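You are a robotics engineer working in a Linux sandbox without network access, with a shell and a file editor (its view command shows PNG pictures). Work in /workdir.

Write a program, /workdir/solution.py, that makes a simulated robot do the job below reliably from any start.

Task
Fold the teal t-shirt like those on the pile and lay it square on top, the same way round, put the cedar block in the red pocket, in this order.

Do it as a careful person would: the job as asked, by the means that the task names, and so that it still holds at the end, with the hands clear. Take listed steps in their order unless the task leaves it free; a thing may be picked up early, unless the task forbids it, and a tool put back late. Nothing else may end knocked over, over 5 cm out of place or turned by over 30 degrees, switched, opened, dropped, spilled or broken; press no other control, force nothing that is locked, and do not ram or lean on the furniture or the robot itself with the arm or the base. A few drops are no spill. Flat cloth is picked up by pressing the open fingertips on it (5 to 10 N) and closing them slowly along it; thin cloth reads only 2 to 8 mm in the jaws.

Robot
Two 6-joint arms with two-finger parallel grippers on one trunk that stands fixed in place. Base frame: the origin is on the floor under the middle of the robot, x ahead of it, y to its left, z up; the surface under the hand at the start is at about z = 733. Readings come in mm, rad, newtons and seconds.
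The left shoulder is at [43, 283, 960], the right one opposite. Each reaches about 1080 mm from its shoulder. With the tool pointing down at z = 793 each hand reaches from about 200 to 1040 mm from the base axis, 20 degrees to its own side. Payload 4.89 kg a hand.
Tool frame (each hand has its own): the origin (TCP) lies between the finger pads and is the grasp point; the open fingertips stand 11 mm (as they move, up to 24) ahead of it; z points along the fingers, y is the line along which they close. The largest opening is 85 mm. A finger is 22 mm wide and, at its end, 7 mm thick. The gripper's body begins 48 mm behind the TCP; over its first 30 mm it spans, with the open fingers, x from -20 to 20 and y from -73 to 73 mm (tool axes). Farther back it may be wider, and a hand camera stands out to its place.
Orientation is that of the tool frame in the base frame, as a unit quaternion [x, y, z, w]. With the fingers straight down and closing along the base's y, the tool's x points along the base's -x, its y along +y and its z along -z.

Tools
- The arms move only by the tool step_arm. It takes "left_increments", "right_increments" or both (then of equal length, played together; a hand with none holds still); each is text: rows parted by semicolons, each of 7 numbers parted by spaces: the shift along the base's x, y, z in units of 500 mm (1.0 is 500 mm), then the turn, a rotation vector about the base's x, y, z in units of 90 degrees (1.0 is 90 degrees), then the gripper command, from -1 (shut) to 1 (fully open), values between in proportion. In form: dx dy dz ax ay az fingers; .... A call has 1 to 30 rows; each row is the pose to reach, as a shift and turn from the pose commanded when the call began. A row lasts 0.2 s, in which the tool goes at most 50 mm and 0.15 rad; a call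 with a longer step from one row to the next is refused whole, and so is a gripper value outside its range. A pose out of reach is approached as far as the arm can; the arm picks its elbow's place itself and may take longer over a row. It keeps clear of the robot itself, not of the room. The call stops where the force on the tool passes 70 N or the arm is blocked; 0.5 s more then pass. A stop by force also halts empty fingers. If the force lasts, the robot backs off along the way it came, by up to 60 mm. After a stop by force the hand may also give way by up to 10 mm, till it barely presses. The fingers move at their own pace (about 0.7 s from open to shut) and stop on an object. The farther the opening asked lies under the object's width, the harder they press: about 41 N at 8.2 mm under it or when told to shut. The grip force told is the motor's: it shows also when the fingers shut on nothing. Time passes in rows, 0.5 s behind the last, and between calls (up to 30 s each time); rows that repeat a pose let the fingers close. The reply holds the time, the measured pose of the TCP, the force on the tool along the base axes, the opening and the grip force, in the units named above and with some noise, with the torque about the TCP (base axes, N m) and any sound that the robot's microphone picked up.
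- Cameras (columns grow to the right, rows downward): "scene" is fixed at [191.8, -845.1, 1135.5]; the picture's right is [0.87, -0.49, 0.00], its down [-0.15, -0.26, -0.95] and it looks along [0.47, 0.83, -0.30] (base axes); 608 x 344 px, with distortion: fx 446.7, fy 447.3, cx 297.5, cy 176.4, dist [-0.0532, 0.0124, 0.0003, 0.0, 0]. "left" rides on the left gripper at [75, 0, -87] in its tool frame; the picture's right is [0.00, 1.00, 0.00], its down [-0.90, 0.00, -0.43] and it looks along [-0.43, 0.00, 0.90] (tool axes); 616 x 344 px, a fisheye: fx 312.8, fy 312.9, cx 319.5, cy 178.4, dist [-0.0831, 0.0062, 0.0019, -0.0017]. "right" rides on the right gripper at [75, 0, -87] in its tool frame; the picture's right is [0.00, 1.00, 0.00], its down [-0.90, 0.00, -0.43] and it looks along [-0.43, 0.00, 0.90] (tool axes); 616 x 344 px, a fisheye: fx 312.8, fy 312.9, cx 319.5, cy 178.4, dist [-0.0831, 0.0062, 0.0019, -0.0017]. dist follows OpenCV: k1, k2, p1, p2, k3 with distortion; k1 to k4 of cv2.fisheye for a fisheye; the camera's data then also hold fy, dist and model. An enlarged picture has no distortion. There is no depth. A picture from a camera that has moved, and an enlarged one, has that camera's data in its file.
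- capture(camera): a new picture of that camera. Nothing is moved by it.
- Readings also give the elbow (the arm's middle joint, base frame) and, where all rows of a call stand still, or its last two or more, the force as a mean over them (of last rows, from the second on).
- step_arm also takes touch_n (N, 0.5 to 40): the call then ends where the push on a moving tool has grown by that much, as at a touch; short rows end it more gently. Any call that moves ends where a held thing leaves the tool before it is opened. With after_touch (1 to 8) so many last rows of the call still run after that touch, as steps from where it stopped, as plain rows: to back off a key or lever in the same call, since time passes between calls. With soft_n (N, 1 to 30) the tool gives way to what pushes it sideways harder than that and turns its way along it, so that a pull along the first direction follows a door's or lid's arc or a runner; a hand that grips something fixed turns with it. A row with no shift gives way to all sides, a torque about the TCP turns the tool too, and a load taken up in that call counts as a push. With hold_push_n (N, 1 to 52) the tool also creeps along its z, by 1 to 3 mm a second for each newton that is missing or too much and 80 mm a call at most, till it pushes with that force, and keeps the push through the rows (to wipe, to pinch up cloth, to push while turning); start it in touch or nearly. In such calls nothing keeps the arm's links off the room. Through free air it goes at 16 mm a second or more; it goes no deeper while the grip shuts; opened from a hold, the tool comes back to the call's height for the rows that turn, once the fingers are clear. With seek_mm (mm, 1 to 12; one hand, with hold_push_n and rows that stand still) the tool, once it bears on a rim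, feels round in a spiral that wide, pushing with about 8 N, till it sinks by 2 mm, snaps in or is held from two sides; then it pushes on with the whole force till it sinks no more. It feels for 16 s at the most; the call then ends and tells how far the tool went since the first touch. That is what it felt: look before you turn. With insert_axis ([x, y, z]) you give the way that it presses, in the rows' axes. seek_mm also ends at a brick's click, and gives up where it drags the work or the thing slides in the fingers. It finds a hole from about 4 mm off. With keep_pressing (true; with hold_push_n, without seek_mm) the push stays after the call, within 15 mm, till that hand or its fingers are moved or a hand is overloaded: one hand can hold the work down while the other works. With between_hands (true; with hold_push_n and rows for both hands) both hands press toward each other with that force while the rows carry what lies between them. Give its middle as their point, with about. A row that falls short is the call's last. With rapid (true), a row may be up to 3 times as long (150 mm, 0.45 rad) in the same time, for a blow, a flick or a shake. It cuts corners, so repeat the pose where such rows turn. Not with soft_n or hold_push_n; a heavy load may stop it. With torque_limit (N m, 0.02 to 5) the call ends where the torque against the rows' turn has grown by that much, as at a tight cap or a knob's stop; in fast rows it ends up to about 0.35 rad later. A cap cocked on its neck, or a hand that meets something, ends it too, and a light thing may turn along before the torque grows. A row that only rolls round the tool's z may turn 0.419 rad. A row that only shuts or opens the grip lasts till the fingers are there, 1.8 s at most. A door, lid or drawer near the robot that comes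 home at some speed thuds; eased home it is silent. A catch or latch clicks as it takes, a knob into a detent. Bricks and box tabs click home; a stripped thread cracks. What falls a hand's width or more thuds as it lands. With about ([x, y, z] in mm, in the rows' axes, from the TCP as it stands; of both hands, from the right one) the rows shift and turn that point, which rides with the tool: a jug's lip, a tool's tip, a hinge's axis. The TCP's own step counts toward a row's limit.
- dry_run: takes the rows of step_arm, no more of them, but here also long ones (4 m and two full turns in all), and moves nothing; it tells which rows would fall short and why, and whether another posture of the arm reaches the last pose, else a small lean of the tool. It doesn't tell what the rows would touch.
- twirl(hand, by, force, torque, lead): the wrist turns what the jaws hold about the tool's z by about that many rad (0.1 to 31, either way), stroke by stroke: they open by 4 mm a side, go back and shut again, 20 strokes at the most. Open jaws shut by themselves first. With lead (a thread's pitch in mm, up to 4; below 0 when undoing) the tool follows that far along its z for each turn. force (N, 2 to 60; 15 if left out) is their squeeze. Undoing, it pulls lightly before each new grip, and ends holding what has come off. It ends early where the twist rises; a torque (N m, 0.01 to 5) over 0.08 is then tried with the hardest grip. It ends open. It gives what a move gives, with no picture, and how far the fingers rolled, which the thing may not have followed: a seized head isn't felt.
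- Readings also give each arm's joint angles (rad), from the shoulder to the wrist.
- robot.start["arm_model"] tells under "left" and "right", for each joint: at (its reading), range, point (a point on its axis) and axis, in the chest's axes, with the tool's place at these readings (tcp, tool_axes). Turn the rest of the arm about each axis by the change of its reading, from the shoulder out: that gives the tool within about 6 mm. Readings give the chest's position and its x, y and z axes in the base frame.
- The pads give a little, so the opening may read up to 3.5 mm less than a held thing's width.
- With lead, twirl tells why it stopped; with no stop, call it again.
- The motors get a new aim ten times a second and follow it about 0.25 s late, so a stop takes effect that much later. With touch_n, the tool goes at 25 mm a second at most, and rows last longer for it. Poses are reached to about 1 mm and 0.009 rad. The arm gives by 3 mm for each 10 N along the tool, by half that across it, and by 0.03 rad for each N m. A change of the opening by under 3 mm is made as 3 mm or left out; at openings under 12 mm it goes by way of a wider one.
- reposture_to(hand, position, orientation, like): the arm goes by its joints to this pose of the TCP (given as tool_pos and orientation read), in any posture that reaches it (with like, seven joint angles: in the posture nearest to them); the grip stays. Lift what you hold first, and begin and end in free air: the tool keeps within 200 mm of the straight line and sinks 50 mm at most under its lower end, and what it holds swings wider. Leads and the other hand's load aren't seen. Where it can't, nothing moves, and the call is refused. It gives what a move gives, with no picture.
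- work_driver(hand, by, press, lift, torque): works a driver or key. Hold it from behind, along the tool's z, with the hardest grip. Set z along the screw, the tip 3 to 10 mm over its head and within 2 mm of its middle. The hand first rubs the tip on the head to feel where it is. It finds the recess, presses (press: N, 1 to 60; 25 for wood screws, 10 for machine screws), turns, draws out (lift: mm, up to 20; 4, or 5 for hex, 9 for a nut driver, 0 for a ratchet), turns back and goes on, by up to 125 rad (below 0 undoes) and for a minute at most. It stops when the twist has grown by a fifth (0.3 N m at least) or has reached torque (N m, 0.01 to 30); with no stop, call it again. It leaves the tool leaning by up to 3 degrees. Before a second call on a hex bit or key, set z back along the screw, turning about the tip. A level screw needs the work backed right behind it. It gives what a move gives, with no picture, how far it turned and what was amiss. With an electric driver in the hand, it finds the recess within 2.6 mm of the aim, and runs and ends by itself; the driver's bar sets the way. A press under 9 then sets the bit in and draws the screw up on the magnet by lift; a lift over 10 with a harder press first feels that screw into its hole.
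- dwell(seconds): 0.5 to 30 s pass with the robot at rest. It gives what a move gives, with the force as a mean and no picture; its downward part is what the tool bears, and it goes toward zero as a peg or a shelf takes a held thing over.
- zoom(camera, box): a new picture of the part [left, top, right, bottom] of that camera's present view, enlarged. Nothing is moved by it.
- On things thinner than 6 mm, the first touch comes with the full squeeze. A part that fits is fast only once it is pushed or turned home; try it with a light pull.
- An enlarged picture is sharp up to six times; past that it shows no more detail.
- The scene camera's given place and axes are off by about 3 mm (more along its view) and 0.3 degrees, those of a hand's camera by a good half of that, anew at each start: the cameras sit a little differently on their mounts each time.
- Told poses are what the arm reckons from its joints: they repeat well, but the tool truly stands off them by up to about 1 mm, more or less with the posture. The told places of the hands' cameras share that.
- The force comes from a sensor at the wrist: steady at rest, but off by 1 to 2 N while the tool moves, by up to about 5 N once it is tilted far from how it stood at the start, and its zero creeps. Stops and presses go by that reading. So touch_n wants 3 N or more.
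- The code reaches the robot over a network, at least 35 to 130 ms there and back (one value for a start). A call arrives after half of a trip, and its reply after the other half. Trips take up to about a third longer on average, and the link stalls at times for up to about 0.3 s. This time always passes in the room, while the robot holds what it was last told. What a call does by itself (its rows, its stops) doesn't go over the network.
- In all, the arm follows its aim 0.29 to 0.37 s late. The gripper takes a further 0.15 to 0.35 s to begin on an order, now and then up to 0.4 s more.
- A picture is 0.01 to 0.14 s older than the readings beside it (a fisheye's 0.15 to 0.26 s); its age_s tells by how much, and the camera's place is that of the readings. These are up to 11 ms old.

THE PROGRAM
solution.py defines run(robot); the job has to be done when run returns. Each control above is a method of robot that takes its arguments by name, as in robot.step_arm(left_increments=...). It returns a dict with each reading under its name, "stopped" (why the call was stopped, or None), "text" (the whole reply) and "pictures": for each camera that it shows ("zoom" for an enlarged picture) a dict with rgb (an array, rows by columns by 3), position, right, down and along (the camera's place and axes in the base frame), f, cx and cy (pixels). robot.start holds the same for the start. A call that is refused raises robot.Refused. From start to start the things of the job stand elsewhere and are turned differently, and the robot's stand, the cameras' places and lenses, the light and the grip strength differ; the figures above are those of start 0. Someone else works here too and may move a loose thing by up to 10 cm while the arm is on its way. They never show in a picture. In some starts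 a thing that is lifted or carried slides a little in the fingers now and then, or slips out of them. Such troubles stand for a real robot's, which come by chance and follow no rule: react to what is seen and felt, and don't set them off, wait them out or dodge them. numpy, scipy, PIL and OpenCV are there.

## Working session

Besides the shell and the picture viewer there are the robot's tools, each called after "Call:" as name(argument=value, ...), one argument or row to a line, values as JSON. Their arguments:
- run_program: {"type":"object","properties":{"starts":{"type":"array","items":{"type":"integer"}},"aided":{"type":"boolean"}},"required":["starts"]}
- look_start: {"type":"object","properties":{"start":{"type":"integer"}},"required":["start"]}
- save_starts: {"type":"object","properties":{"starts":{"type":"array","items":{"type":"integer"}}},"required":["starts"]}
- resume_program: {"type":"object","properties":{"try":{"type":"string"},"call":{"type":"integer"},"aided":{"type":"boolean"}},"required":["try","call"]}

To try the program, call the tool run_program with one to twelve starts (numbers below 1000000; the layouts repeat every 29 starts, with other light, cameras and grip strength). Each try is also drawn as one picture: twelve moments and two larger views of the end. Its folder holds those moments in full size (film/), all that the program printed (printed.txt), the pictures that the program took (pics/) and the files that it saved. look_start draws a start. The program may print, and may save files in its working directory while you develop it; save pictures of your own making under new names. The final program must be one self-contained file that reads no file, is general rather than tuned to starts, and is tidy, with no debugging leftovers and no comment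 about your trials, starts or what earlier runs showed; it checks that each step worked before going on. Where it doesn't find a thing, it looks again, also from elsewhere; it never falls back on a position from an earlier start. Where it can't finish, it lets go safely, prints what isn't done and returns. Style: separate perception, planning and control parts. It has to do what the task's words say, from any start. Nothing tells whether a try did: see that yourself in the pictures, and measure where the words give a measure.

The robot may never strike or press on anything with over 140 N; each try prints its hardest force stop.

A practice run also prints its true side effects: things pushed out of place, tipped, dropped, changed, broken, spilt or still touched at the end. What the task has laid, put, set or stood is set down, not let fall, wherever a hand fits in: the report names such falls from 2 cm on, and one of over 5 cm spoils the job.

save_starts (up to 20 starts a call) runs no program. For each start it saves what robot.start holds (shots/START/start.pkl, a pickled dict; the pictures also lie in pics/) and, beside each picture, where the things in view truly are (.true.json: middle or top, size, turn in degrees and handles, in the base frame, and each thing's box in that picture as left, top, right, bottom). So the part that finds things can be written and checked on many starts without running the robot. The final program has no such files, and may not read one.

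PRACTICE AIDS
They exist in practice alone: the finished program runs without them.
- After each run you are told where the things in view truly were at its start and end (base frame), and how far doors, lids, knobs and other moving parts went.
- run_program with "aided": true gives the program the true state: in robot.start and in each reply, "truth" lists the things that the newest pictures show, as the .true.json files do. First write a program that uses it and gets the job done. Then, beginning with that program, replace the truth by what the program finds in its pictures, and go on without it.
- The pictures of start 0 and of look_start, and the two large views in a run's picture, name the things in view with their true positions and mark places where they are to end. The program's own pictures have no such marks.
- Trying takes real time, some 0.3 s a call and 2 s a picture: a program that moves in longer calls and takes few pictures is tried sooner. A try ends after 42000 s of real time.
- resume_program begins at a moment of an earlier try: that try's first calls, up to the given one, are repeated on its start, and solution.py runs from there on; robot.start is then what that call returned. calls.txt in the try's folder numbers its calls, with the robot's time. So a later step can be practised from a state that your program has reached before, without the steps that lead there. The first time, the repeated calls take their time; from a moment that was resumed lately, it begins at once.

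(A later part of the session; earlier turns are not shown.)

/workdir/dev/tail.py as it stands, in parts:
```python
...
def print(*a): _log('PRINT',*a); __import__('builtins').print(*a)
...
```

Call:
run_program(
  starts=[30,39,32,41,29,46],
)

```text
start 30: the program ran to its end; ended at 235 s after 147 calls; force stops 0; side effects: none; picture: runs/013_start30/film.png
truly, at the start (base frame, mm): teal t-shirt middle [726.0, 53.0, 739.0], its own corners (two of the hem, then the upper outer ends) [[968.0, -98.0, 738.0], [946.0, 234.0, 739.0], [595.0, 298.0, 740.0], [627.0, -206.0, 740.0]], the middle of its top edge [523.0, 40.0, 738.0], 100% lying open; cedar block middle [836.0, -271.0, 751.0], turned -175.0 degrees; red pocket top [513.0, 403.0, 742.0], turned -87.0 degrees; folded teal t-shirt middle [684.0, 448.0, 770.0]; keeping tray middle [645.0, 450.0, 745.0], turned -87.0 degrees; folded teal t-shirt middle [678.0, 453.0, 750.0]; shallow basket middle [605.0, -351.0, 762.0], turned -90.0 degrees; sleeved postcard middle [888.0, 417.0, 737.0], turned -89.0 degrees
truly, at the end (base frame, mm): teal t-shirt middle [677.0, 449.0, 796.0], its own corners (two of the hem, then the upper outer ends) [[768.0, 503.0, 788.0], [769.0, 435.0, 784.0], [682.0, 504.0, 790.0], [717.0, 413.0, 800.0]], the middle of its top edge [781.0, 448.0, 786.0], 25% lying open; cedar block middle [517.0, 398.0, 759.0], turned -177.0 degrees; red pocket top [513.0, 403.0, 742.0], turned -87.0 degrees; shallow basket middle [604.0, -350.0, 762.0], turned -91.0 degrees; folded teal t-shirt middle [684.0, 448.0, 770.0]; keeping tray middle [645.0, 450.0, 745.0], turned -87.0 degrees; folded teal t-shirt middle [678.0, 453.0, 750.0]; numbering press knob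 middle [832.0, -384.0, 812.0], turned to -0.0 degrees (shut 0.0, open 18.0); numbering press middle [835.0, -384.0, 780.0], turned -90.0 degrees
truly, parts that move: numbering press knob turns from 0 (shut) to 18 (open) degrees: -0 at the start, -0 to -0 on the way, -0 at the end; postage printer print key slides from 0 (shut) to 3 (open) mm: -0 at the start, -0 to -0 on the way, -0 at the end; postal scale tare key slides from 0 (shut) to 3 (open) mm: -0 at the start, -0 to -0 on the way, -0 at the end; library seal press lever turns from 0 (shut) to 26 (open) degrees: -0 at the start, -0 to -0 on the way, -0 at the end; desk right top drawer slides from 0 (shut) to 360 (open) mm: 0 at the start, 0 to 0 on the way, 0 at the end; desk right second drawer slides from 0 (shut) to 360 (open) mm: 0 at the start, 0 to 0 on the way, 0 at the end; sleeve heat sealer bar turns from 0 (shut) to 24 (open) degrees: -0 at the start, -0 to -0 on the way, -0 at the end; library seal press seal die slides from 0 (shut) to 16 (open) mm: -0 at the start, -0 to -0 on the way, -0 at the end

start 39: the program ran to its end; ended at 111 s after 71 calls; force stops 0; side effects: fair tee is still touched; picture: runs/013_start39/film.png
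truly, at the start (base frame, mm): teal t-shirt middle [816.0, 201.0, 739.0], its own corners (two of the hem, then the upper outer ends) [[552.0, 310.0, 738.0], [628.0, -14.0, 739.0], [985.0, -19.0, 740.0], [870.0, 473.0, 740.0]], the middle of its top edge [1013.0, 247.0, 738.0], 100% lying open; cedar block middle [884.0, -111.0, 751.0], turned -174.0 degrees; red pocket top [574.0, 548.0, 742.0], turned -85.0 degrees; shallow basket middle [719.0, -215.0, 762.0], turned -85.0 degrees; folded teal t-shirt middle [743.0, 599.0, 770.0]; keeping tray middle [704.0, 599.0, 745.0], turned -85.0 degrees; folded teal t-shirt middle [736.0, 604.0, 750.0]; numbering press knob middle [947.0, -227.0, 812.0], turned to -0.0 degrees (shut 0.0, open 18.0); desk right top drawer middle [739.0, -79.0, 583.0], slid to 0.0 (shut 0.0, open 360.0); numbering press middle [951.0, -227.0, 780.0], turned -85.0 degrees; sleeved postcard middle [933.0, 575.0, 737.0], turned -84.0 degrees
truly, at the end (base frame, mm): teal t-shirt middle [671.0, 178.0, 746.0], its own corners (two of the hem, then the upper outer ends) [[741.0, -37.0, 741.0], [611.0, -32.0, 744.0], [704.0, 273.0, 756.0], [623.0, 272.0, 746.0]], the middle of its top edge [672.0, 377.0, 740.0], 55% lying open; cedar block middle [884.0, -111.0, 751.0], turned -174.0 degrees; red pocket top [574.0, 548.0, 742.0], turned -85.0 degrees; desk right top drawer middle [739.0, -79.0, 583.0], slid to 0.0 (shut 0.0, open 360.0); shallow basket middle [719.0, -215.0, 762.0], turned -85.0 degrees; numbering press knob middle [947.0, -227.0, 812.0], turned to -0.0 degrees (shut 0.0, open 18.0); numbering press middle [951.0, -227.0, 780.0], turned -85.0 degrees; postal scale tare key middle [1086.0, 149.0, 759.0], slid to -0.0 (shut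 0.0, open 3.0); desk right second drawer middle [739.0, -79.0, 380.0], slid to 0.0 (shut 0.0, open 360.0); postage printer print key middle [1194.0, 6.0, 867.0], slid to -0.0 (shut 0.0, open 3.0)
truly, parts that move: numbering press knob turns from 0 (shut) to 18 (open) degrees: -0 at the start, -0 to -0 on the way, -0 at the end; desk right top drawer slides from 0 (shut) to 360 (open) mm: 0 at the start, 0 to 0 on the way, 0 at the end; postal scale tare key slides from 0 (shut) to 3 (open) mm: -0 at the start, -0 to -0 on the way, -0 at the end; desk right second drawer slides from 0 (shut) to 360 (open) mm: 0 at the start, 0 to 0 on the way, 0 at the end; library seal press lever turns from 0 (shut) to 26 (open) degrees: -0 at the start, -0 to -0 on the way, -0 at the end; library seal press seal die slides from 0 (shut) to 16 (open) mm: -0 at the start, -0 to -0 on the way, -0 at the end; postage printer print key slides from 0 (shut) to 3 (open) mm: -0 at the start, -0 to -0 on the way, -0 at the end; sleeve heat sealer bar turns from 0 (shut) to 24 (open) degrees: -0 at the start, -0 to -0 on the way, -0 at the end
Not done: a pinch missed the cloth

start 32: the program ran to its end; ended at 233 s after 156 calls; force stops 0; side effects: none; picture: runs/013_start32/film.png
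truly, at the start (base frame, mm): teal t-shirt middle [829.0, -24.0, 733.0], its own corners (two of the hem, then the upper outer ends) [[1049.0, -205.0, 733.0], [1071.0, 127.0, 733.0], [731.0, 236.0, 734.0], [698.0, -268.0, 734.0]], the middle of its top edge [626.0, -10.0, 732.0], 100% lying open; cedar block middle [896.0, -345.0, 745.0], turned 177.0 degrees; red pocket top [637.0, 373.0, 736.0], turned -92.0 degrees; keeping tray middle [773.0, 409.0, 739.0], turned -92.0 degrees; folded teal t-shirt middle [811.0, 404.0, 764.0]; shallow basket middle [686.0, -435.0, 756.0], turned -93.0 degrees; folded teal t-shirt middle [805.0, 409.0, 745.0]; numbering press knob middle [912.0, -466.0, 806.0], turned to -0.0 degrees (shut 0.0, open 18.0)
truly, at the end (base frame, mm): teal t-shirt middle [800.0, 406.0, 788.0], its own corners (two of the hem, then the upper outer ends) [[906.0, 444.0, 783.0], [901.0, 378.0, 780.0], [818.0, 441.0, 789.0], [834.0, 359.0, 789.0]], the middle of its top edge [900.0, 397.0, 778.0], 24% lying open; cedar block middle [638.0, 369.0, 753.0], turned -180.0 degrees; red pocket top [637.0, 373.0, 736.0], turned -92.0 degrees; shallow basket middle [686.0, -435.0, 756.0], turned -93.0 degrees; keeping tray middle [773.0, 409.0, 739.0], turned -92.0 degrees; folded teal t-shirt middle [811.0, 403.0, 764.0]; folded teal t-shirt middle [805.0, 409.0, 744.0]
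truly, parts that move: numbering press knob turns from 0 (shut) to 18 (open) degrees: -0 at the start, -0 to -0 on the way, -0 at the end; desk right top drawer slides from 0 (shut) to 360 (open) mm: 0 at the start, 0 to 0 on the way, 0 at the end; postal scale tare key slides from 0 (shut) to 3 (open) mm: -0 at the start, -0 to -0 on the way, -0 at the end; desk right second drawer slides from 0 (shut) to 360 (open) mm: 26.4 at the start, 26.4 to 26.4 on the way, 26.4 at the end; library seal press lever turns from 0 (shut) to 26 (open) degrees: -0 at the start, -0 to -0 on the way, -0 at the end; postage printer print key slides from 0 (shut) to 3 (open) mm: -0 at the start, -0 to -0 on the way, -0 at the end; library seal press seal die slides from 0 (shut) to 16 (open) mm: -0 at the start, -0 to -0 on the way, -0 at the end; sleeve heat sealer bar turns from 0 (shut) to 24 (open) degrees: -0 at the start, -0 to -0 on the way, -0 at the end

start 41: the program ran to its end; ended at 228 s after 147 calls; force stops 0; side effects: none; picture: runs/013_start41/film.png
truly, at the start (base frame, mm): teal t-shirt middle [701.0, 125.0, 724.0], its own corners (two of the hem, then the upper outer ends) [[471.0, 292.0, 722.0], [469.0, -40.0, 723.0], [819.0, -82.0, 724.0], [819.0, 375.0, 723.0]], the middle of its top edge [901.0, 121.0, 722.0], 100% lying open; cedar block middle [815.0, -176.0, 735.0], turned -174.0 degrees; red pocket top [448.0, 424.0, 726.0], turned -81.0 degrees; shallow basket middle [607.0, -276.0, 746.0], turned -83.0 degrees; numbering press knob middle [840.0, -299.0, 796.0], turned to -0.0 degrees (shut 0.0, open 18.0); numbering press middle [843.0, -298.0, 764.0], turned -84.0 degrees; folded teal t-shirt middle [613.0, 485.0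, 754.0]; keeping tray middle [574.0, 484.0, 729.0], turned -81.0 degrees; folded teal t-shirt middle [606.0, 490.0, 734.0]; desk right top drawer middle [592.0, -158.0, 568.0], slid to 37.2 (shut 0.0, open 360.0)
truly, at the end (base frame, mm): teal t-shirt middle [607.0, 486.0, 780.0], its own corners (two of the hem, then the upper outer ends) [[704.0, 550.0, 767.0], [697.0, 456.0, 768.0], [621.0, 483.0, 781.0], [630.0, 438.0, 785.0]], the middle of its top edge [716.0, 489.0, 786.0], 25% lying open; cedar block middle [451.0, 426.0, 743.0], turned -172.0 degrees; red pocket top [448.0, 424.0, 726.0], turned -81.0 degrees; folded teal t-shirt middle [613.0, 485.0, 754.0]; keeping tray middle [574.0, 484.0, 729.0], turned -81.0 degrees; shallow basket middle [607.0, -276.0, 746.0], turned -83.0 degrees; folded teal t-shirt middle [606.0, 490.0, 734.0]; numbering press knob middle [840.0, -299.0, 796.0], turned to -0.0 degrees (shut 0.0, open 18.0); sleeved postcard middle [813.0, 503.0, 721.0], turned -83.0 degrees; numbering press middle [843.0, -298.0, 764.0], turned -84.0 degrees
truly, parts that move: numbering press knob turns from 0 (shut) to 18 (open) degrees: -0 at the start, -0 to -0 on the way, -0 at the end; desk right top drawer slides from 0 (shut) to 360 (open) mm: 37.2 at the start, 37.2 to 37.2 on the way, 37.2 at the end; postage printer print key slides from 0 (shut) to 3 (open) mm: -0 at the start, -0 to -0 on the way, -0 at the end; postal scale tare key slides from 0 (shut) to 3 (open) mm: -0 at the start, -0 to -0 on the way, -0 at the end; desk right second drawer slides from 0 (shut) to 360 (open) mm: 0 at the start, 0 to 0 on the way, 0 at the end; library seal press lever turns from 0 (shut) to 26 (open) degrees: -0 at the start, -0 to -0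 on the way, -0 at the end; sleeve heat sealer bar turns from 0 (shut) to 24 (open) degrees: -0 at the start, -0 to -0 on the way, -0 at the end; library seal press seal die slides from 0 (shut) to 16 (open) mm: -0 at the start, -0 to -0 on the way, -0 at the end

start 29: the program ran to its end; ended at 232 s after 147 calls; force stops 0; side effects: none; picture: runs/013_start29/film.png
truly, at the start (base frame, mm): teal t-shirt middle [723.0, -76.0, 735.0], its own corners (two of the hem, then the upper outer ends) [[936.0, -265.0, 734.0], [920.0, 31.0, 734.0], [638.0, 187.0, 735.0], [582.0, -314.0, 735.0]], the middle of its top edge [521.0, -54.0, 734.0], 100% lying open; cedar block middle [792.0, -404.0, 747.0], turned 161.0 degrees; red pocket top [553.0, 334.0, 738.0], turned -95.0 degrees; shallow basket middle [552.0, -463.0, 758.0], turned -97.0 degrees; folded teal t-shirt middle [728.0, 354.0, 766.0]; keeping tray middle [690.0, 362.0, 741.0], turned -95.0 degrees; folded teal t-shirt middle [723.0, 360.0, 746.0]; numbering press knob middle [773.0, -522.0, 808.0], turned to -0.0 degrees (shut 0.0, open 18.0); numbering press middle [777.0, -523.0, 776.0], turned -97.0 degrees; desk right top drawer middle [600.0, -334.0, 580.0], slid to 0.0 (shut 0.0, open 360.0)
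truly, at the end (base frame, mm): teal t-shirt middle [728.0, 358.0, 791.0], its own corners (two of the hem, then the upper outer ends) [[828.0, 402.0, 778.0], [829.0, 321.0, 781.0], [744.0, 404.0, 790.0], [754.0, 316.0, 794.0]], the middle of its top edge [825.0, 354.0, 778.0], 24% lying open; cedar block middle [554.0, 333.0, 755.0], turned 175.0 degrees; red pocket top [553.0, 334.0, 738.0], turned -95.0 degrees; shallow basket middle [552.0, -463.0, 758.0], turned -97.0 degrees; keeping tray middle [690.0, 362.0, 741.0], turned -95.0 degrees; folded teal t-shirt middle [728.0, 354.0, 766.0]; folded teal t-shirt middle [723.0, 360.0, 746.0]; numbering press knob middle [773.0, -522.0, 808.0], turned to -0.0 degrees (shut 0.0, open 18.0); numbering press middle [777.0, -523.0, 776.0], turned -97.0 degrees; desk right top drawer middle [600.0, -334.0, 580.0], slid to 0.0 (shut 0.0, open 360.0)
truly, parts that move: numbering press knob turns from 0 (shut) to 18 (open) degrees: -0 at the start, -0 to -0 on the way, -0 at the end; desk right top drawer slides from 0 (shut) to 360 (open) mm: 0 at the start, 0 to 0 on the way, 0 at the end; library seal press lever turns from 0 (shut) to 26 (open) degrees: -0 at the start, -0 to -0 on the way, -0 at the end; postal scale tare key slides from 0 (shut) to 3 (open) mm: -0 at the start, -0 to -0 on the way, -0 at the end; postage printer print key slides from 0 (shut) to 3 (open) mm: -0 at the start, -0 to -0 on the way, -0 at the end; desk right second drawer slides from 0 (shut) to 360 (open) mm: 0 at the start, 0 to 0 on the way, 0 at the end; library seal press seal die slides from 0 (shut) to 16 (open) mm: -0 at the start, -0 to -0 on the way, -0 at the end; sleeve heat sealer bar turns from 0 (shut) to 24 (open) degrees: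 -0 at the start, -0 to -0 on the way, -0 at the end

start 46: the program ran to its end; ended at 229 s after 148 calls; force stops 0; side effects: none; picture: runs/013_start46/film.png
truly, at the start (base frame, mm): teal t-shirt middle [728.0, 82.0, 742.0], its own corners (two of the hem, then the upper outer ends) [[541.0, 299.0, 741.0], [463.0, -25.0, 742.0], [780.0, -190.0, 743.0], [898.0, 301.0, 743.0]], the middle of its top edge [925.0, 35.0, 741.0], 100% lying open; cedar block middle [805.0, -242.0, 754.0], turned 174.0 degrees; red pocket top [522.0, 486.0, 745.0], turned -94.0 degrees; folded teal t-shirt middle [697.0, 508.0, 773.0]; keeping tray middle [658.0, 516.0, 748.0], turned -94.0 degrees; shallow basket middle [564.0, -334.0, 765.0], turned -93.0 degrees; folded teal t-shirt middle [691.0, 514.0, 753.0]; numbering press knob middle [795.0, -358.0, 815.0], turned to -0.0 degrees (shut 0.0, open 18.0); sleeved postcard middle [898.0, 437.0, 740.0], turned -92.0 degrees; numbering press middle [799.0, -358.0, 783.0], turned -93.0 degrees
truly, at the end (base frame, mm): teal t-shirt middle [677.0, 513.0, 798.0], its own corners (two of the hem, then the upper outer ends) [[795.0, 528.0, 800.0], [783.0, 472.0, 789.0], [700.0, 562.0, 798.0], [664.0, 486.0, 794.0]], the middle of its top edge [785.0, 510.0, 807.0], 25% lying open; cedar block middle [523.0, 484.0, 762.0], turned 175.0 degrees; red pocket top [522.0, 486.0, 745.0], turned -94.0 degrees; shallow basket middle [564.0, -334.0, 765.0], turned -93.0 degrees; folded teal t-shirt middle [697.0, 508.0, 773.0]; keeping tray middle [658.0, 516.0, 748.0], turned -94.0 degrees; numbering press knob middle [795.0, -358.0, 815.0], turned to -0.0 degrees (shut 0.0, open 18.0); folded teal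 t-shirt middle [691.0, 514.0, 753.0]; numbering press middle [799.0, -358.0, 783.0], turned -93.0 degrees
truly, parts that move: numbering press knob turns from 0 (shut) to 18 (open) degrees: -0 at the start, -0 to -0 on the way, -0 at the end; postal scale tare key slides from 0 (shut) to 3 (open) mm: -0 at the start, -0 to -0 on the way, -0 at the end; postage printer print key slides from 0 (shut) to 3 (open) mm: -0 at the start, -0 to -0 on the way, -0 at the end; desk right top drawer slides from 0 (shut) to 360 (open) mm: 0 at the start, 0 to 0 on the way, 0 at the end; desk right second drawer slides from 0 (shut) to 360 (open) mm: 0 at the start, 0 to 0 on the way, 0 at the end; library seal press lever turns from 0 (shut) to 26 (open) degrees: -0 at the start, -0 to -0 on the way, -0 at the end; library seal press seal die slides from 0 (shut) to 16 (open) mm: -0 at the start, -0 to -0 on the way, -0 at the end; sleeve heat sealer bar turns from 0 (shut) to 24 (open) degrees: -0 at the start, -0 to -0 on the way, -0 at the end
```

```bash
cd /workdir && python3 dev/show.py all
```

```text
## 013_start29
done survey t32 w41
survey z 732.6 pile 38.0 721.9 357.8 -4.2 217.1 181.1
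side -0.1 -1.0 sc 0.997 1 5 -1 26
grip l 3.3 r 3.6
done fold_first_side t62 w572
half 94.9 turn -0.2
pull 60.0
grip l 2.3 r 2.6
done fold_second_side t89 w819
strip len 424.4 hemw 188.5 w 186.5
grip r 3.3 l 2.6
done fold_hem_up t119 w1011
packet 208.4 187.9
grip l 9.9
done lay_on_pile t162 w1463
stack -112.3 -102.8 133.3 99.1 pile 108.4 90.5
block 788.0 -405.0 71.0 (40 26 28) 0.40
block 537.1 -32.7 86.0 (40 26 28) 0.39
done pocket_block t232 w1547
## 013_start30
done survey t31 w37
survey z 736.5 pile 44.0 674.7 445.5 3.7 215.4 180.7
side 0.1 -1.0 sc 0.993 1 0 -1 1
grip l 3.7 r 4.1
done fold_first_side t61 w393
half 97.4 turn 1.0
pull 100.0
grip l 3.3 r 3.0
done fold_second_side t88 w749
strip len 424.8 hemw 184.6 w 183.5
grip l 3.0 r 3.0
done fold_hem_up t118 w981
packet 208.5 188.0
grip l 8.5
done lay_on_pile t161 w1397
stack -112.7 -104.5 130.8 96.3 pile 107.1 90.0
block 834.8 -273.8 94.0 (40 28 26) 0.42
block 537.7 5.6 94.0 (40 28 26) 0.30
done pocket_block t235 w1474
## 013_start32
done survey t29 w40
survey z 731.0 pile 40.0 801.7 403.5 -1.0 217.2 180.7
side -0.1 -1.0 sc 0.998 1 0 -1 0
grip l 3.6
grip r 4.0
done fold_first_side t66 w467
half 89.6 turn 1.0
pull 160.3
grip l 2.3 r 2.0
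done fold_second_side t93 w728
strip len 420.5 hemw 188.2 w 184.9
grip r 3.2 l 4.8
done fold_hem_up t120 w969
packet 208.4 188.6
grip l 9.6
done lay_on_pile t161 w1411
stack -112.3 -95.2 120.7 98.6 pile 108.6 90.3
block 890.2 -346.6 86.0 (40 28 26) 0.42
block 636.1 1.3 88.0 (40 28 26) 0.38
done pocket_block t233 w1491
## 013_start39
done survey t34 w40
survey z 736.7 pile 42.0 735.2 600.1 5.8 217.8 181.8
side -0.2 1.0 sc 0.994 1 0 -1 0
grip r 2.4 l 3.2
done fold_first_side t64 w398
half 87.1 turn -3.2
pull 110.0
grip l 2.4 r 1.9
done fold_second_side t92 w601
strip len 423.3 hemw 192.2 w 198.4
TROUBLE _confirm_cloth a pinch missed the cloth t110 _confirm_cloth
PRINT Not done a pinch missed the cloth
## 013_start41
done survey t32 w46
survey z 720.7 pile 40.0 605.1 488.8 10.0 212.5 180.1
side 0.0 1.0 sc 0.981 1 0 -1 64
grip r 3.5 l 3.3
done fold_first_side t61 w415
half 101.6 turn 0.3
pull 0.0
grip l 2.9 r 2.0
done fold_second_side t86 w622
strip len 429.7 hemw 197.6 w 193.9
grip l 3.5 r 1.5
done fold_hem_up t115 w916
packet 213.0 198.7
grip l 8.8
done lay_on_pile t156 w1357
stack -111.3 -98.1 121.7 102.0 pile 106.5 89.5
block 812.2 -177.0 97.0 (40 28 26) 0.38
block 480.0 63.2 100.0 (40 28 26) 0.36
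done pocket_block t228 w1428
## 013_start46
done survey t28 w36
survey z 739.7 pile 40.0 689.3 510.0 -3.8 214.1 178.1
side -0.2 -1.0 sc 0.992 1 0 -1 1
grip l 4.5 r 3.8
done fold_first_side t56 w520
half 92.9 turn -2.5
pull 0.0
grip r 1.9 l 3.2
done fold_second_side t82 w763
strip len 429.7 hemw 168.8 w 178.1
grip l 4.5 r 3.5
done fold_hem_up t111 w1086
packet 220.6 178.3
grip l 11.5
done lay_on_pile t158 w1702
stack -111.6 -95.0 107.3 93.0 pile 106.6 88.9
block 801.5 -246.0 86.0 (40 28 26) 0.45
block 497.8 68.1 86.0 (40 26 28) 0.34
done pocket_block t229 w1784
```

View /workdir/dev/v.jpg

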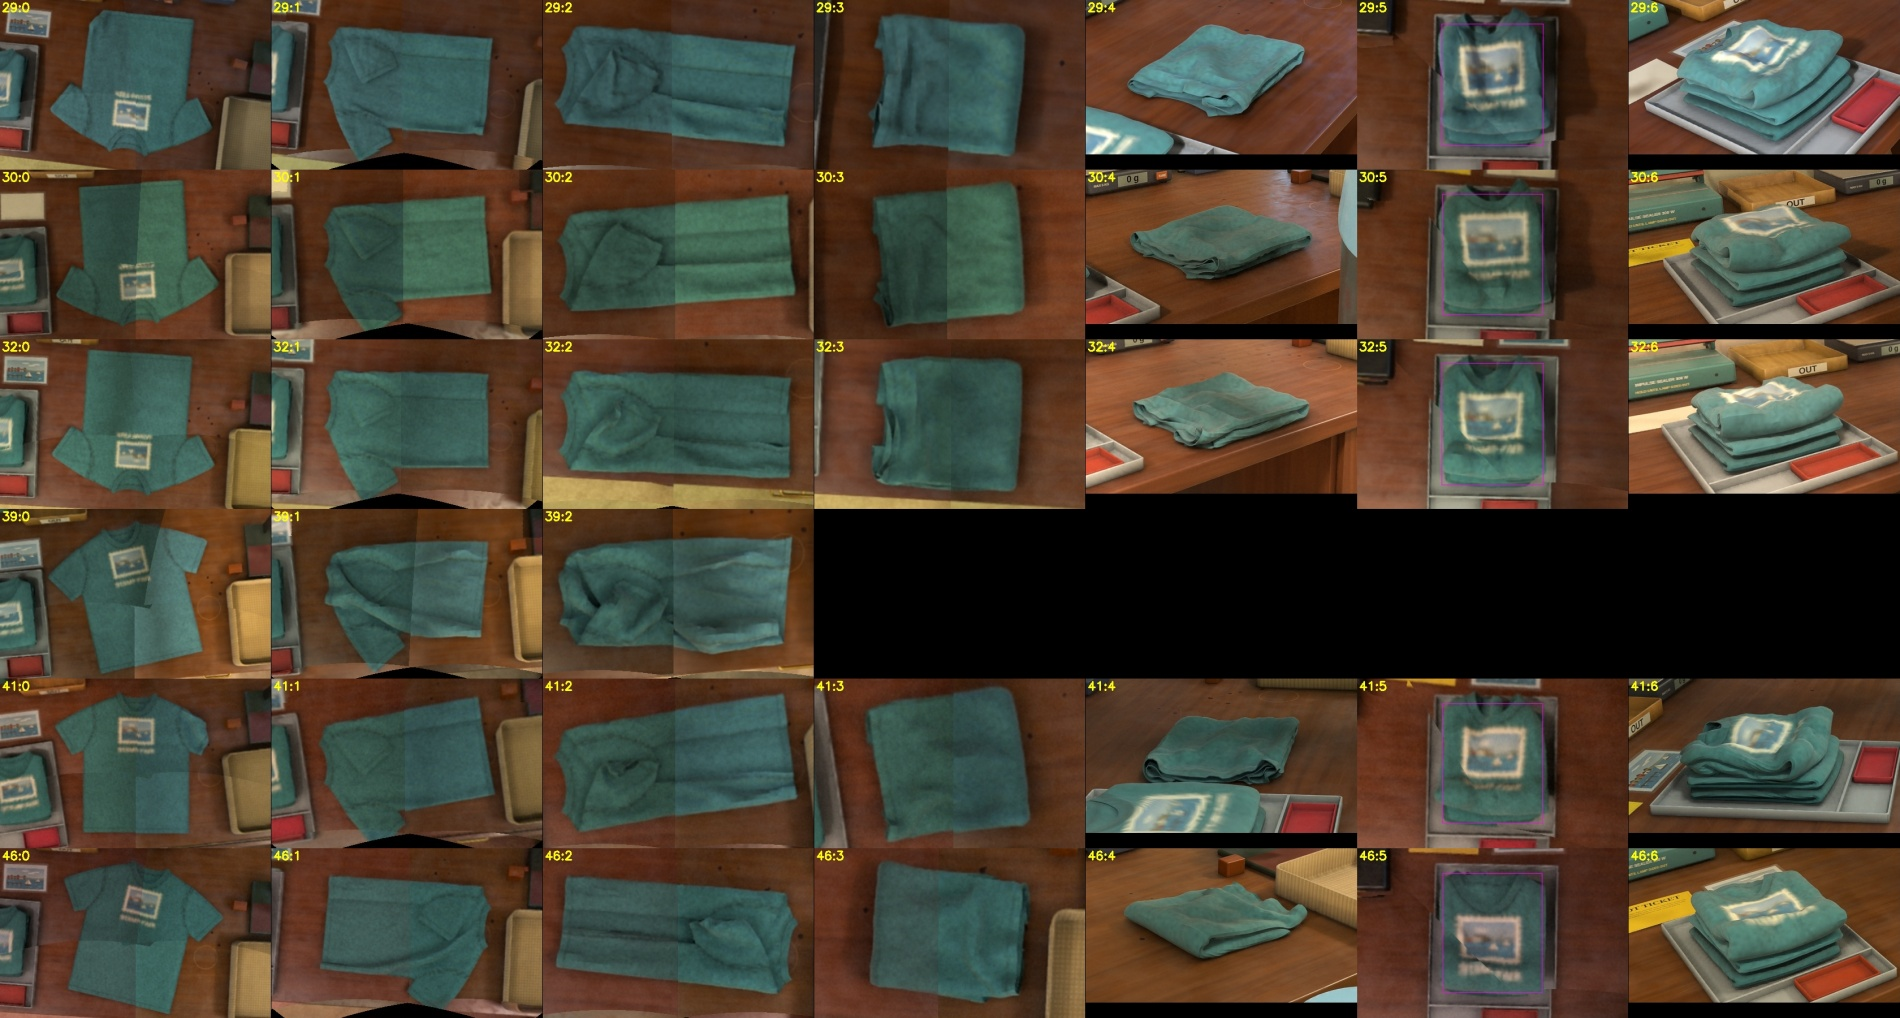

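```bash
cd /workdir && python3 dev/show.py 5,6 xxx >/dev/null; ls runs/013_start30 runs/013_start30/film runs/013_start30/pics | head -120 | tr '\n' ' '; cat runs/013_start30/calls.txt | cut -c1-110 | sed -n 1,5p
```

```text
runs/013_start30: calls.txt film film.png log.txt pics printed.txt sheet0.jpg solution.py  runs/013_start30/film: 00_0s.png 01_20s.png 02_35s.png 03_57s.png 04_75s.png 05_92s.png 06_113s.png 07_127s.png 08_158s.png 09_187s.png 10_208s.png 11_235s.png  runs/013_start30/pics: 000_left.json 000_left.png 000_right.json 000_right.png 000_scene.json 000_scene.png 003_left.json 003_left.png 004_right.json 004_right.png 008_left.json 008_left.png 009_right.json 009_right.png 018_left.json 018_left.png 021_left.json 021_left.png 025_left.json 025_left.png 026_right.json 026_right.png 029_left.json 029_left.png 030_right.json 030_right.png 034_left.json 034_left.png 035_right.json 035_right.png 052_left.json 052_left.png 053_right.json 053_right.png 057_left.json 057_left.png 058_right.json 058_right.png 073_left.json 073_left.png 074_right.json 074_right.png 078_left.json 078_left.png 079_right.json 079_right.png 095_left.json 095_left.png 098_left.json 098_left.png 102_left.json 102_left.png 103_right.json 103_right.png 105_zoom.json 105_zoom.png 109_left.json 109_left.png 122_left.json 122_left.png 126_left.json 126_left.png 127_zoom.json 127_zoom.png 131_right.json 131_right.png 135_right.json 135_right.png 138_right.json 138_right.png 143_right.json 143_right.png 157_left.json 157_left.png 160_left.json 160_left.png 164_left.json 164_left.png 1 3.0 s step_arm
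2 4.1 s dwell
3 4.2 s capture
4 4.3 s capture
5 6.8 s step_arm
```

View /workdir/dev/v.jpg

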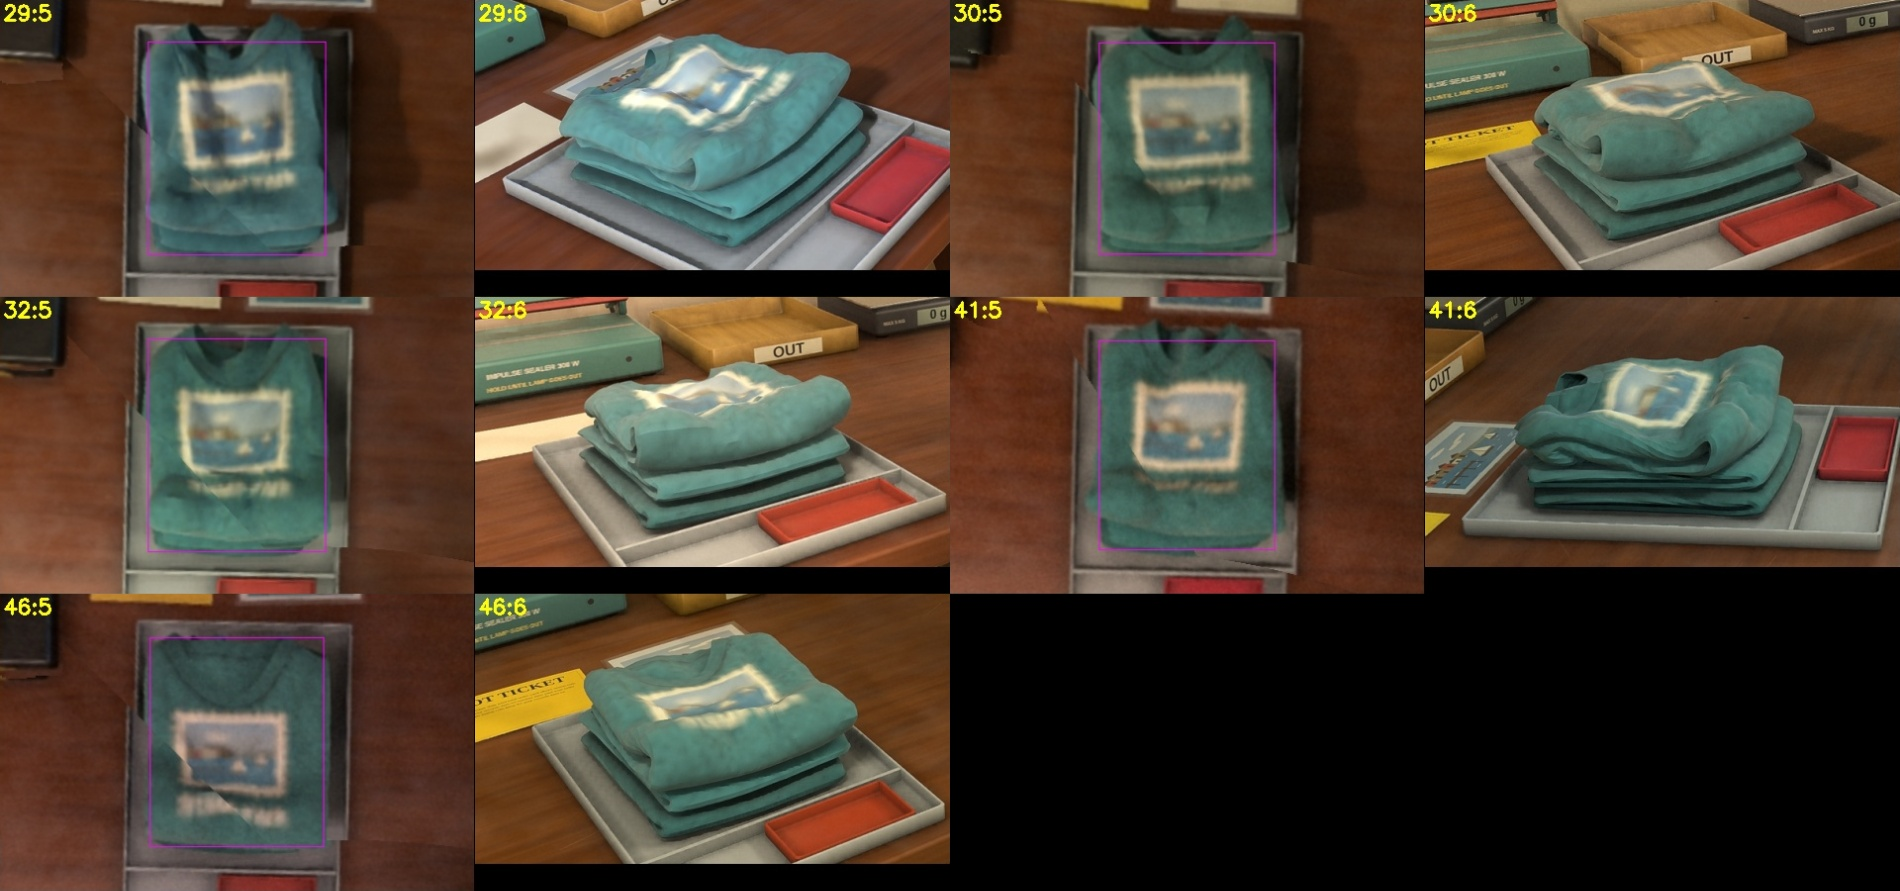

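```bash
cd /workdir && python3 -c "
import json
for t in json.load(open('shots/1/pics/000_scene.true.json'))['things']:
    if 'shirt' in t['name']: print(t)
"; python3 - <<'E'
import cv2
im=cv2.imread('/workdir/runs/013_start30/film.png'); print(im.shape)
E
python3 dev/show.py 1,2,3,4 xxx >/dev/null
```

```text
{'name': 'teal t-shirt', 'centre': [726.0, 53.0, 739.0], 'corners': [[627.0, -206.0, 740.0], [968.0, -98.0, 738.0], [946.0, 234.0, 739.0], [595.0, 298.0, 740.0]], 'top_z': 744.0, 'own_corners': [[968.0, -98.0, 738.0], [946.0, 234.0, 739.0], [595.0, 298.0, 740.0], [627.0, -206.0, 740.0]], 'lies_open': 1.0, 'neck': [523.0, 40.0, 738.0], 'box': [96, 170, 310, 314]}
{'name': 'folded teal t-shirt', 'centre': [684.0, 448.0, 770.0], 'corners': [[576.0, 368.0, 772.0], [779.0, 361.0, 775.0], [766.0, 547.0, 777.0], [565.0, 507.0, 772.0]], 'top_z': 781.0, 'box': [241, 270, 393, 360]}
{'name': 'folded teal t-shirt', 'centre': [678.0, 453.0, 750.0], 'corners': [[566.0, 379.0, 752.0], [768.0, 362.0, 757.0], [789.0, 521.0, 756.0], [563.0, 517.0, 753.0]], 'top_z': 760.0, 'box': [248, 329, 396, 360]}
(1000, 1280, 3)
```

View /workdir/dev/v.jpg

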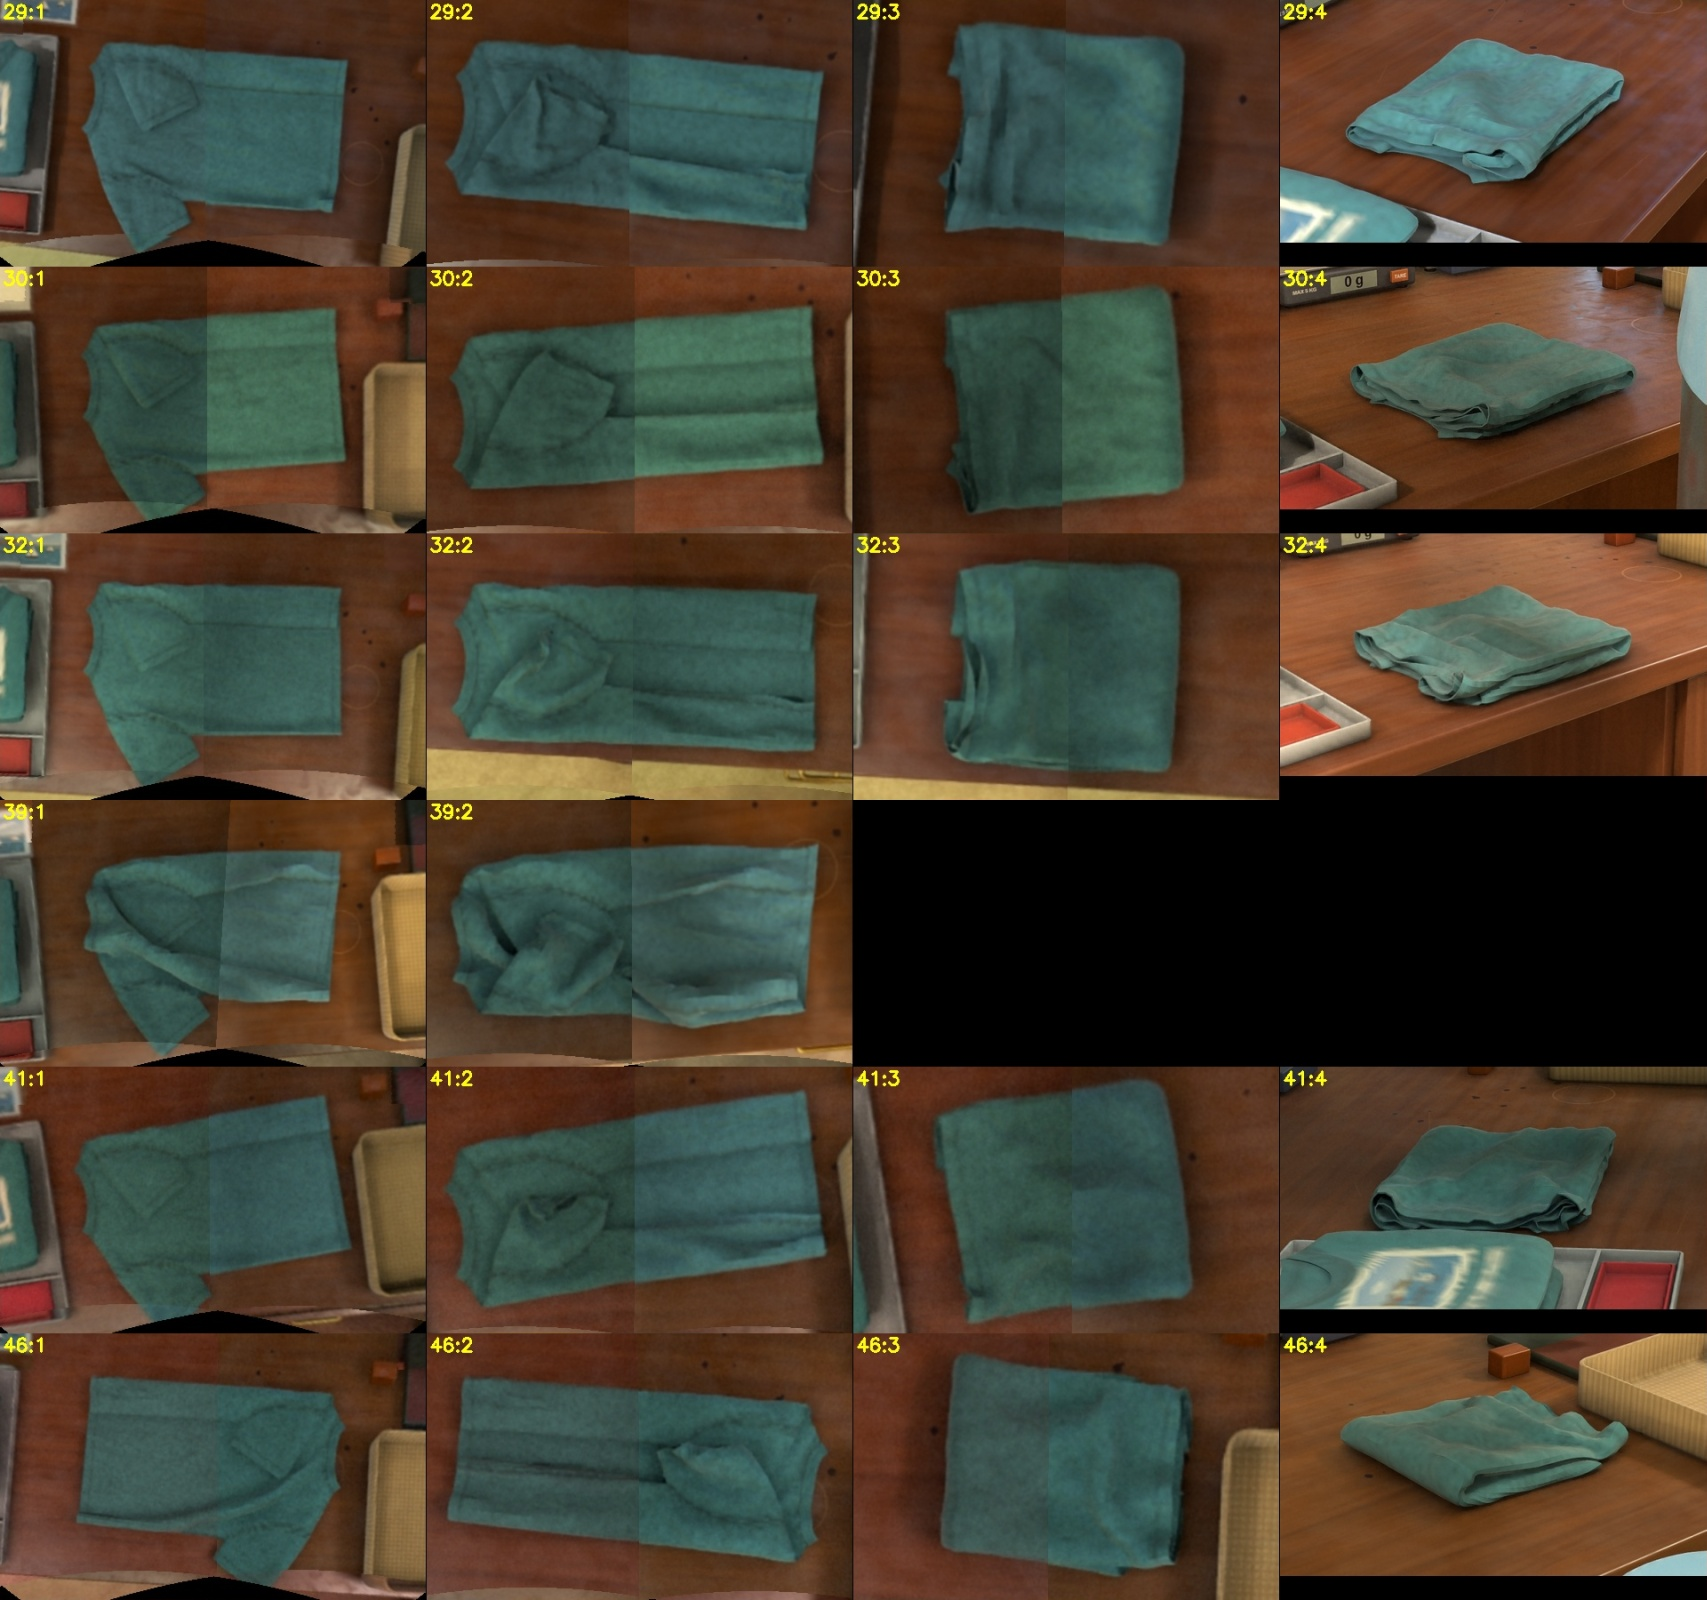

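```bash
cd /workdir && ls runs/013_start{39,46,30,41,29,32}/film | tr '\n' ' '; python3 - <<'E'
import cv2,glob,numpy as np,re
fs=[f for f in sorted(glob.glob('/workdir/runs/013_*/film/*.png')) if 42<=int(re.findall(r'_(\d+)s',f)[-1])<=62]
print(fs)
ims=[cv2.imread(f) for f in fs]; print(ims[0].shape)
ims=[cv2.putText(cv2.resize(i,(600,450)),f[-26:],(5,25),0,.7,(0,255,255),2) for i,f in zip(ims,fs)]
ims+= [ims[0]*0]*(-len(ims)%3)
cv2.imwrite('/workdir/dev/v.jpg',np.vstack([np.hstack(ims[i:i+3]) for i in range(0,len(ims),3)]))
E
```

```text
runs/013_start29/film: 00_0s.png 01_19s.png 02_32s.png 03_53s.png 04_72s.png 05_85s.png 06_105s.png 07_121s.png 08_147s.png 09_179s.png 10_200s.png 11_232s.png  runs/013_start30/film: 00_0s.png 01_20s.png 02_35s.png 03_57s.png 04_75s.png 05_92s.png 06_113s.png 07_127s.png 08_158s.png 09_187s.png 10_208s.png 11_235s.png  runs/013_start32/film: 00_0s.png 01_18s.png 02_33s.png 03_50s.png 04_69s.png 05_89s.png 06_102s.png 07_123s.png 08_146s.png 09_177s.png 10_199s.png 11_233s.png  runs/013_start39/film: 00_0s.png 01_13s.png 02_18s.png 03_28s.png 04_39s.png 05_45s.png 06_61s.png 07_68s.png 08_80s.png 09_95s.png 10_101s.png 11_111s.png  runs/013_start41/film: 00_0s.png 01_19s.png 02_32s.png 03_53s.png 04_70s.png 05_89s.png 06_100s.png 07_123s.png 08_153s.png 09_183s.png 10_203s.png 11_228s.png  runs/013_start46/film: 00_0s.png 01_18s.png 02_32s.png 03_53s.png 04_71s.png 05_86s.png 06_106s.png 07_123s.png 08_147s.png 09_175s.png 10_196s.png 11_229s.png ['/workdir/runs/013_start29/film/03_53s.png', '/workdir/runs/013_start30/film/03_57s.png', '/workdir/runs/013_start32/film/03_50s.png', '/workdir/runs/013_start39/film/05_45s.png', '/workdir/runs/013_start39/film/06_61s.png', '/workdir/runs/013_start41/film/03_53s.png', '/workdir/runs/013_start46/film/03_53s.png']
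(400, 640, 3)
```

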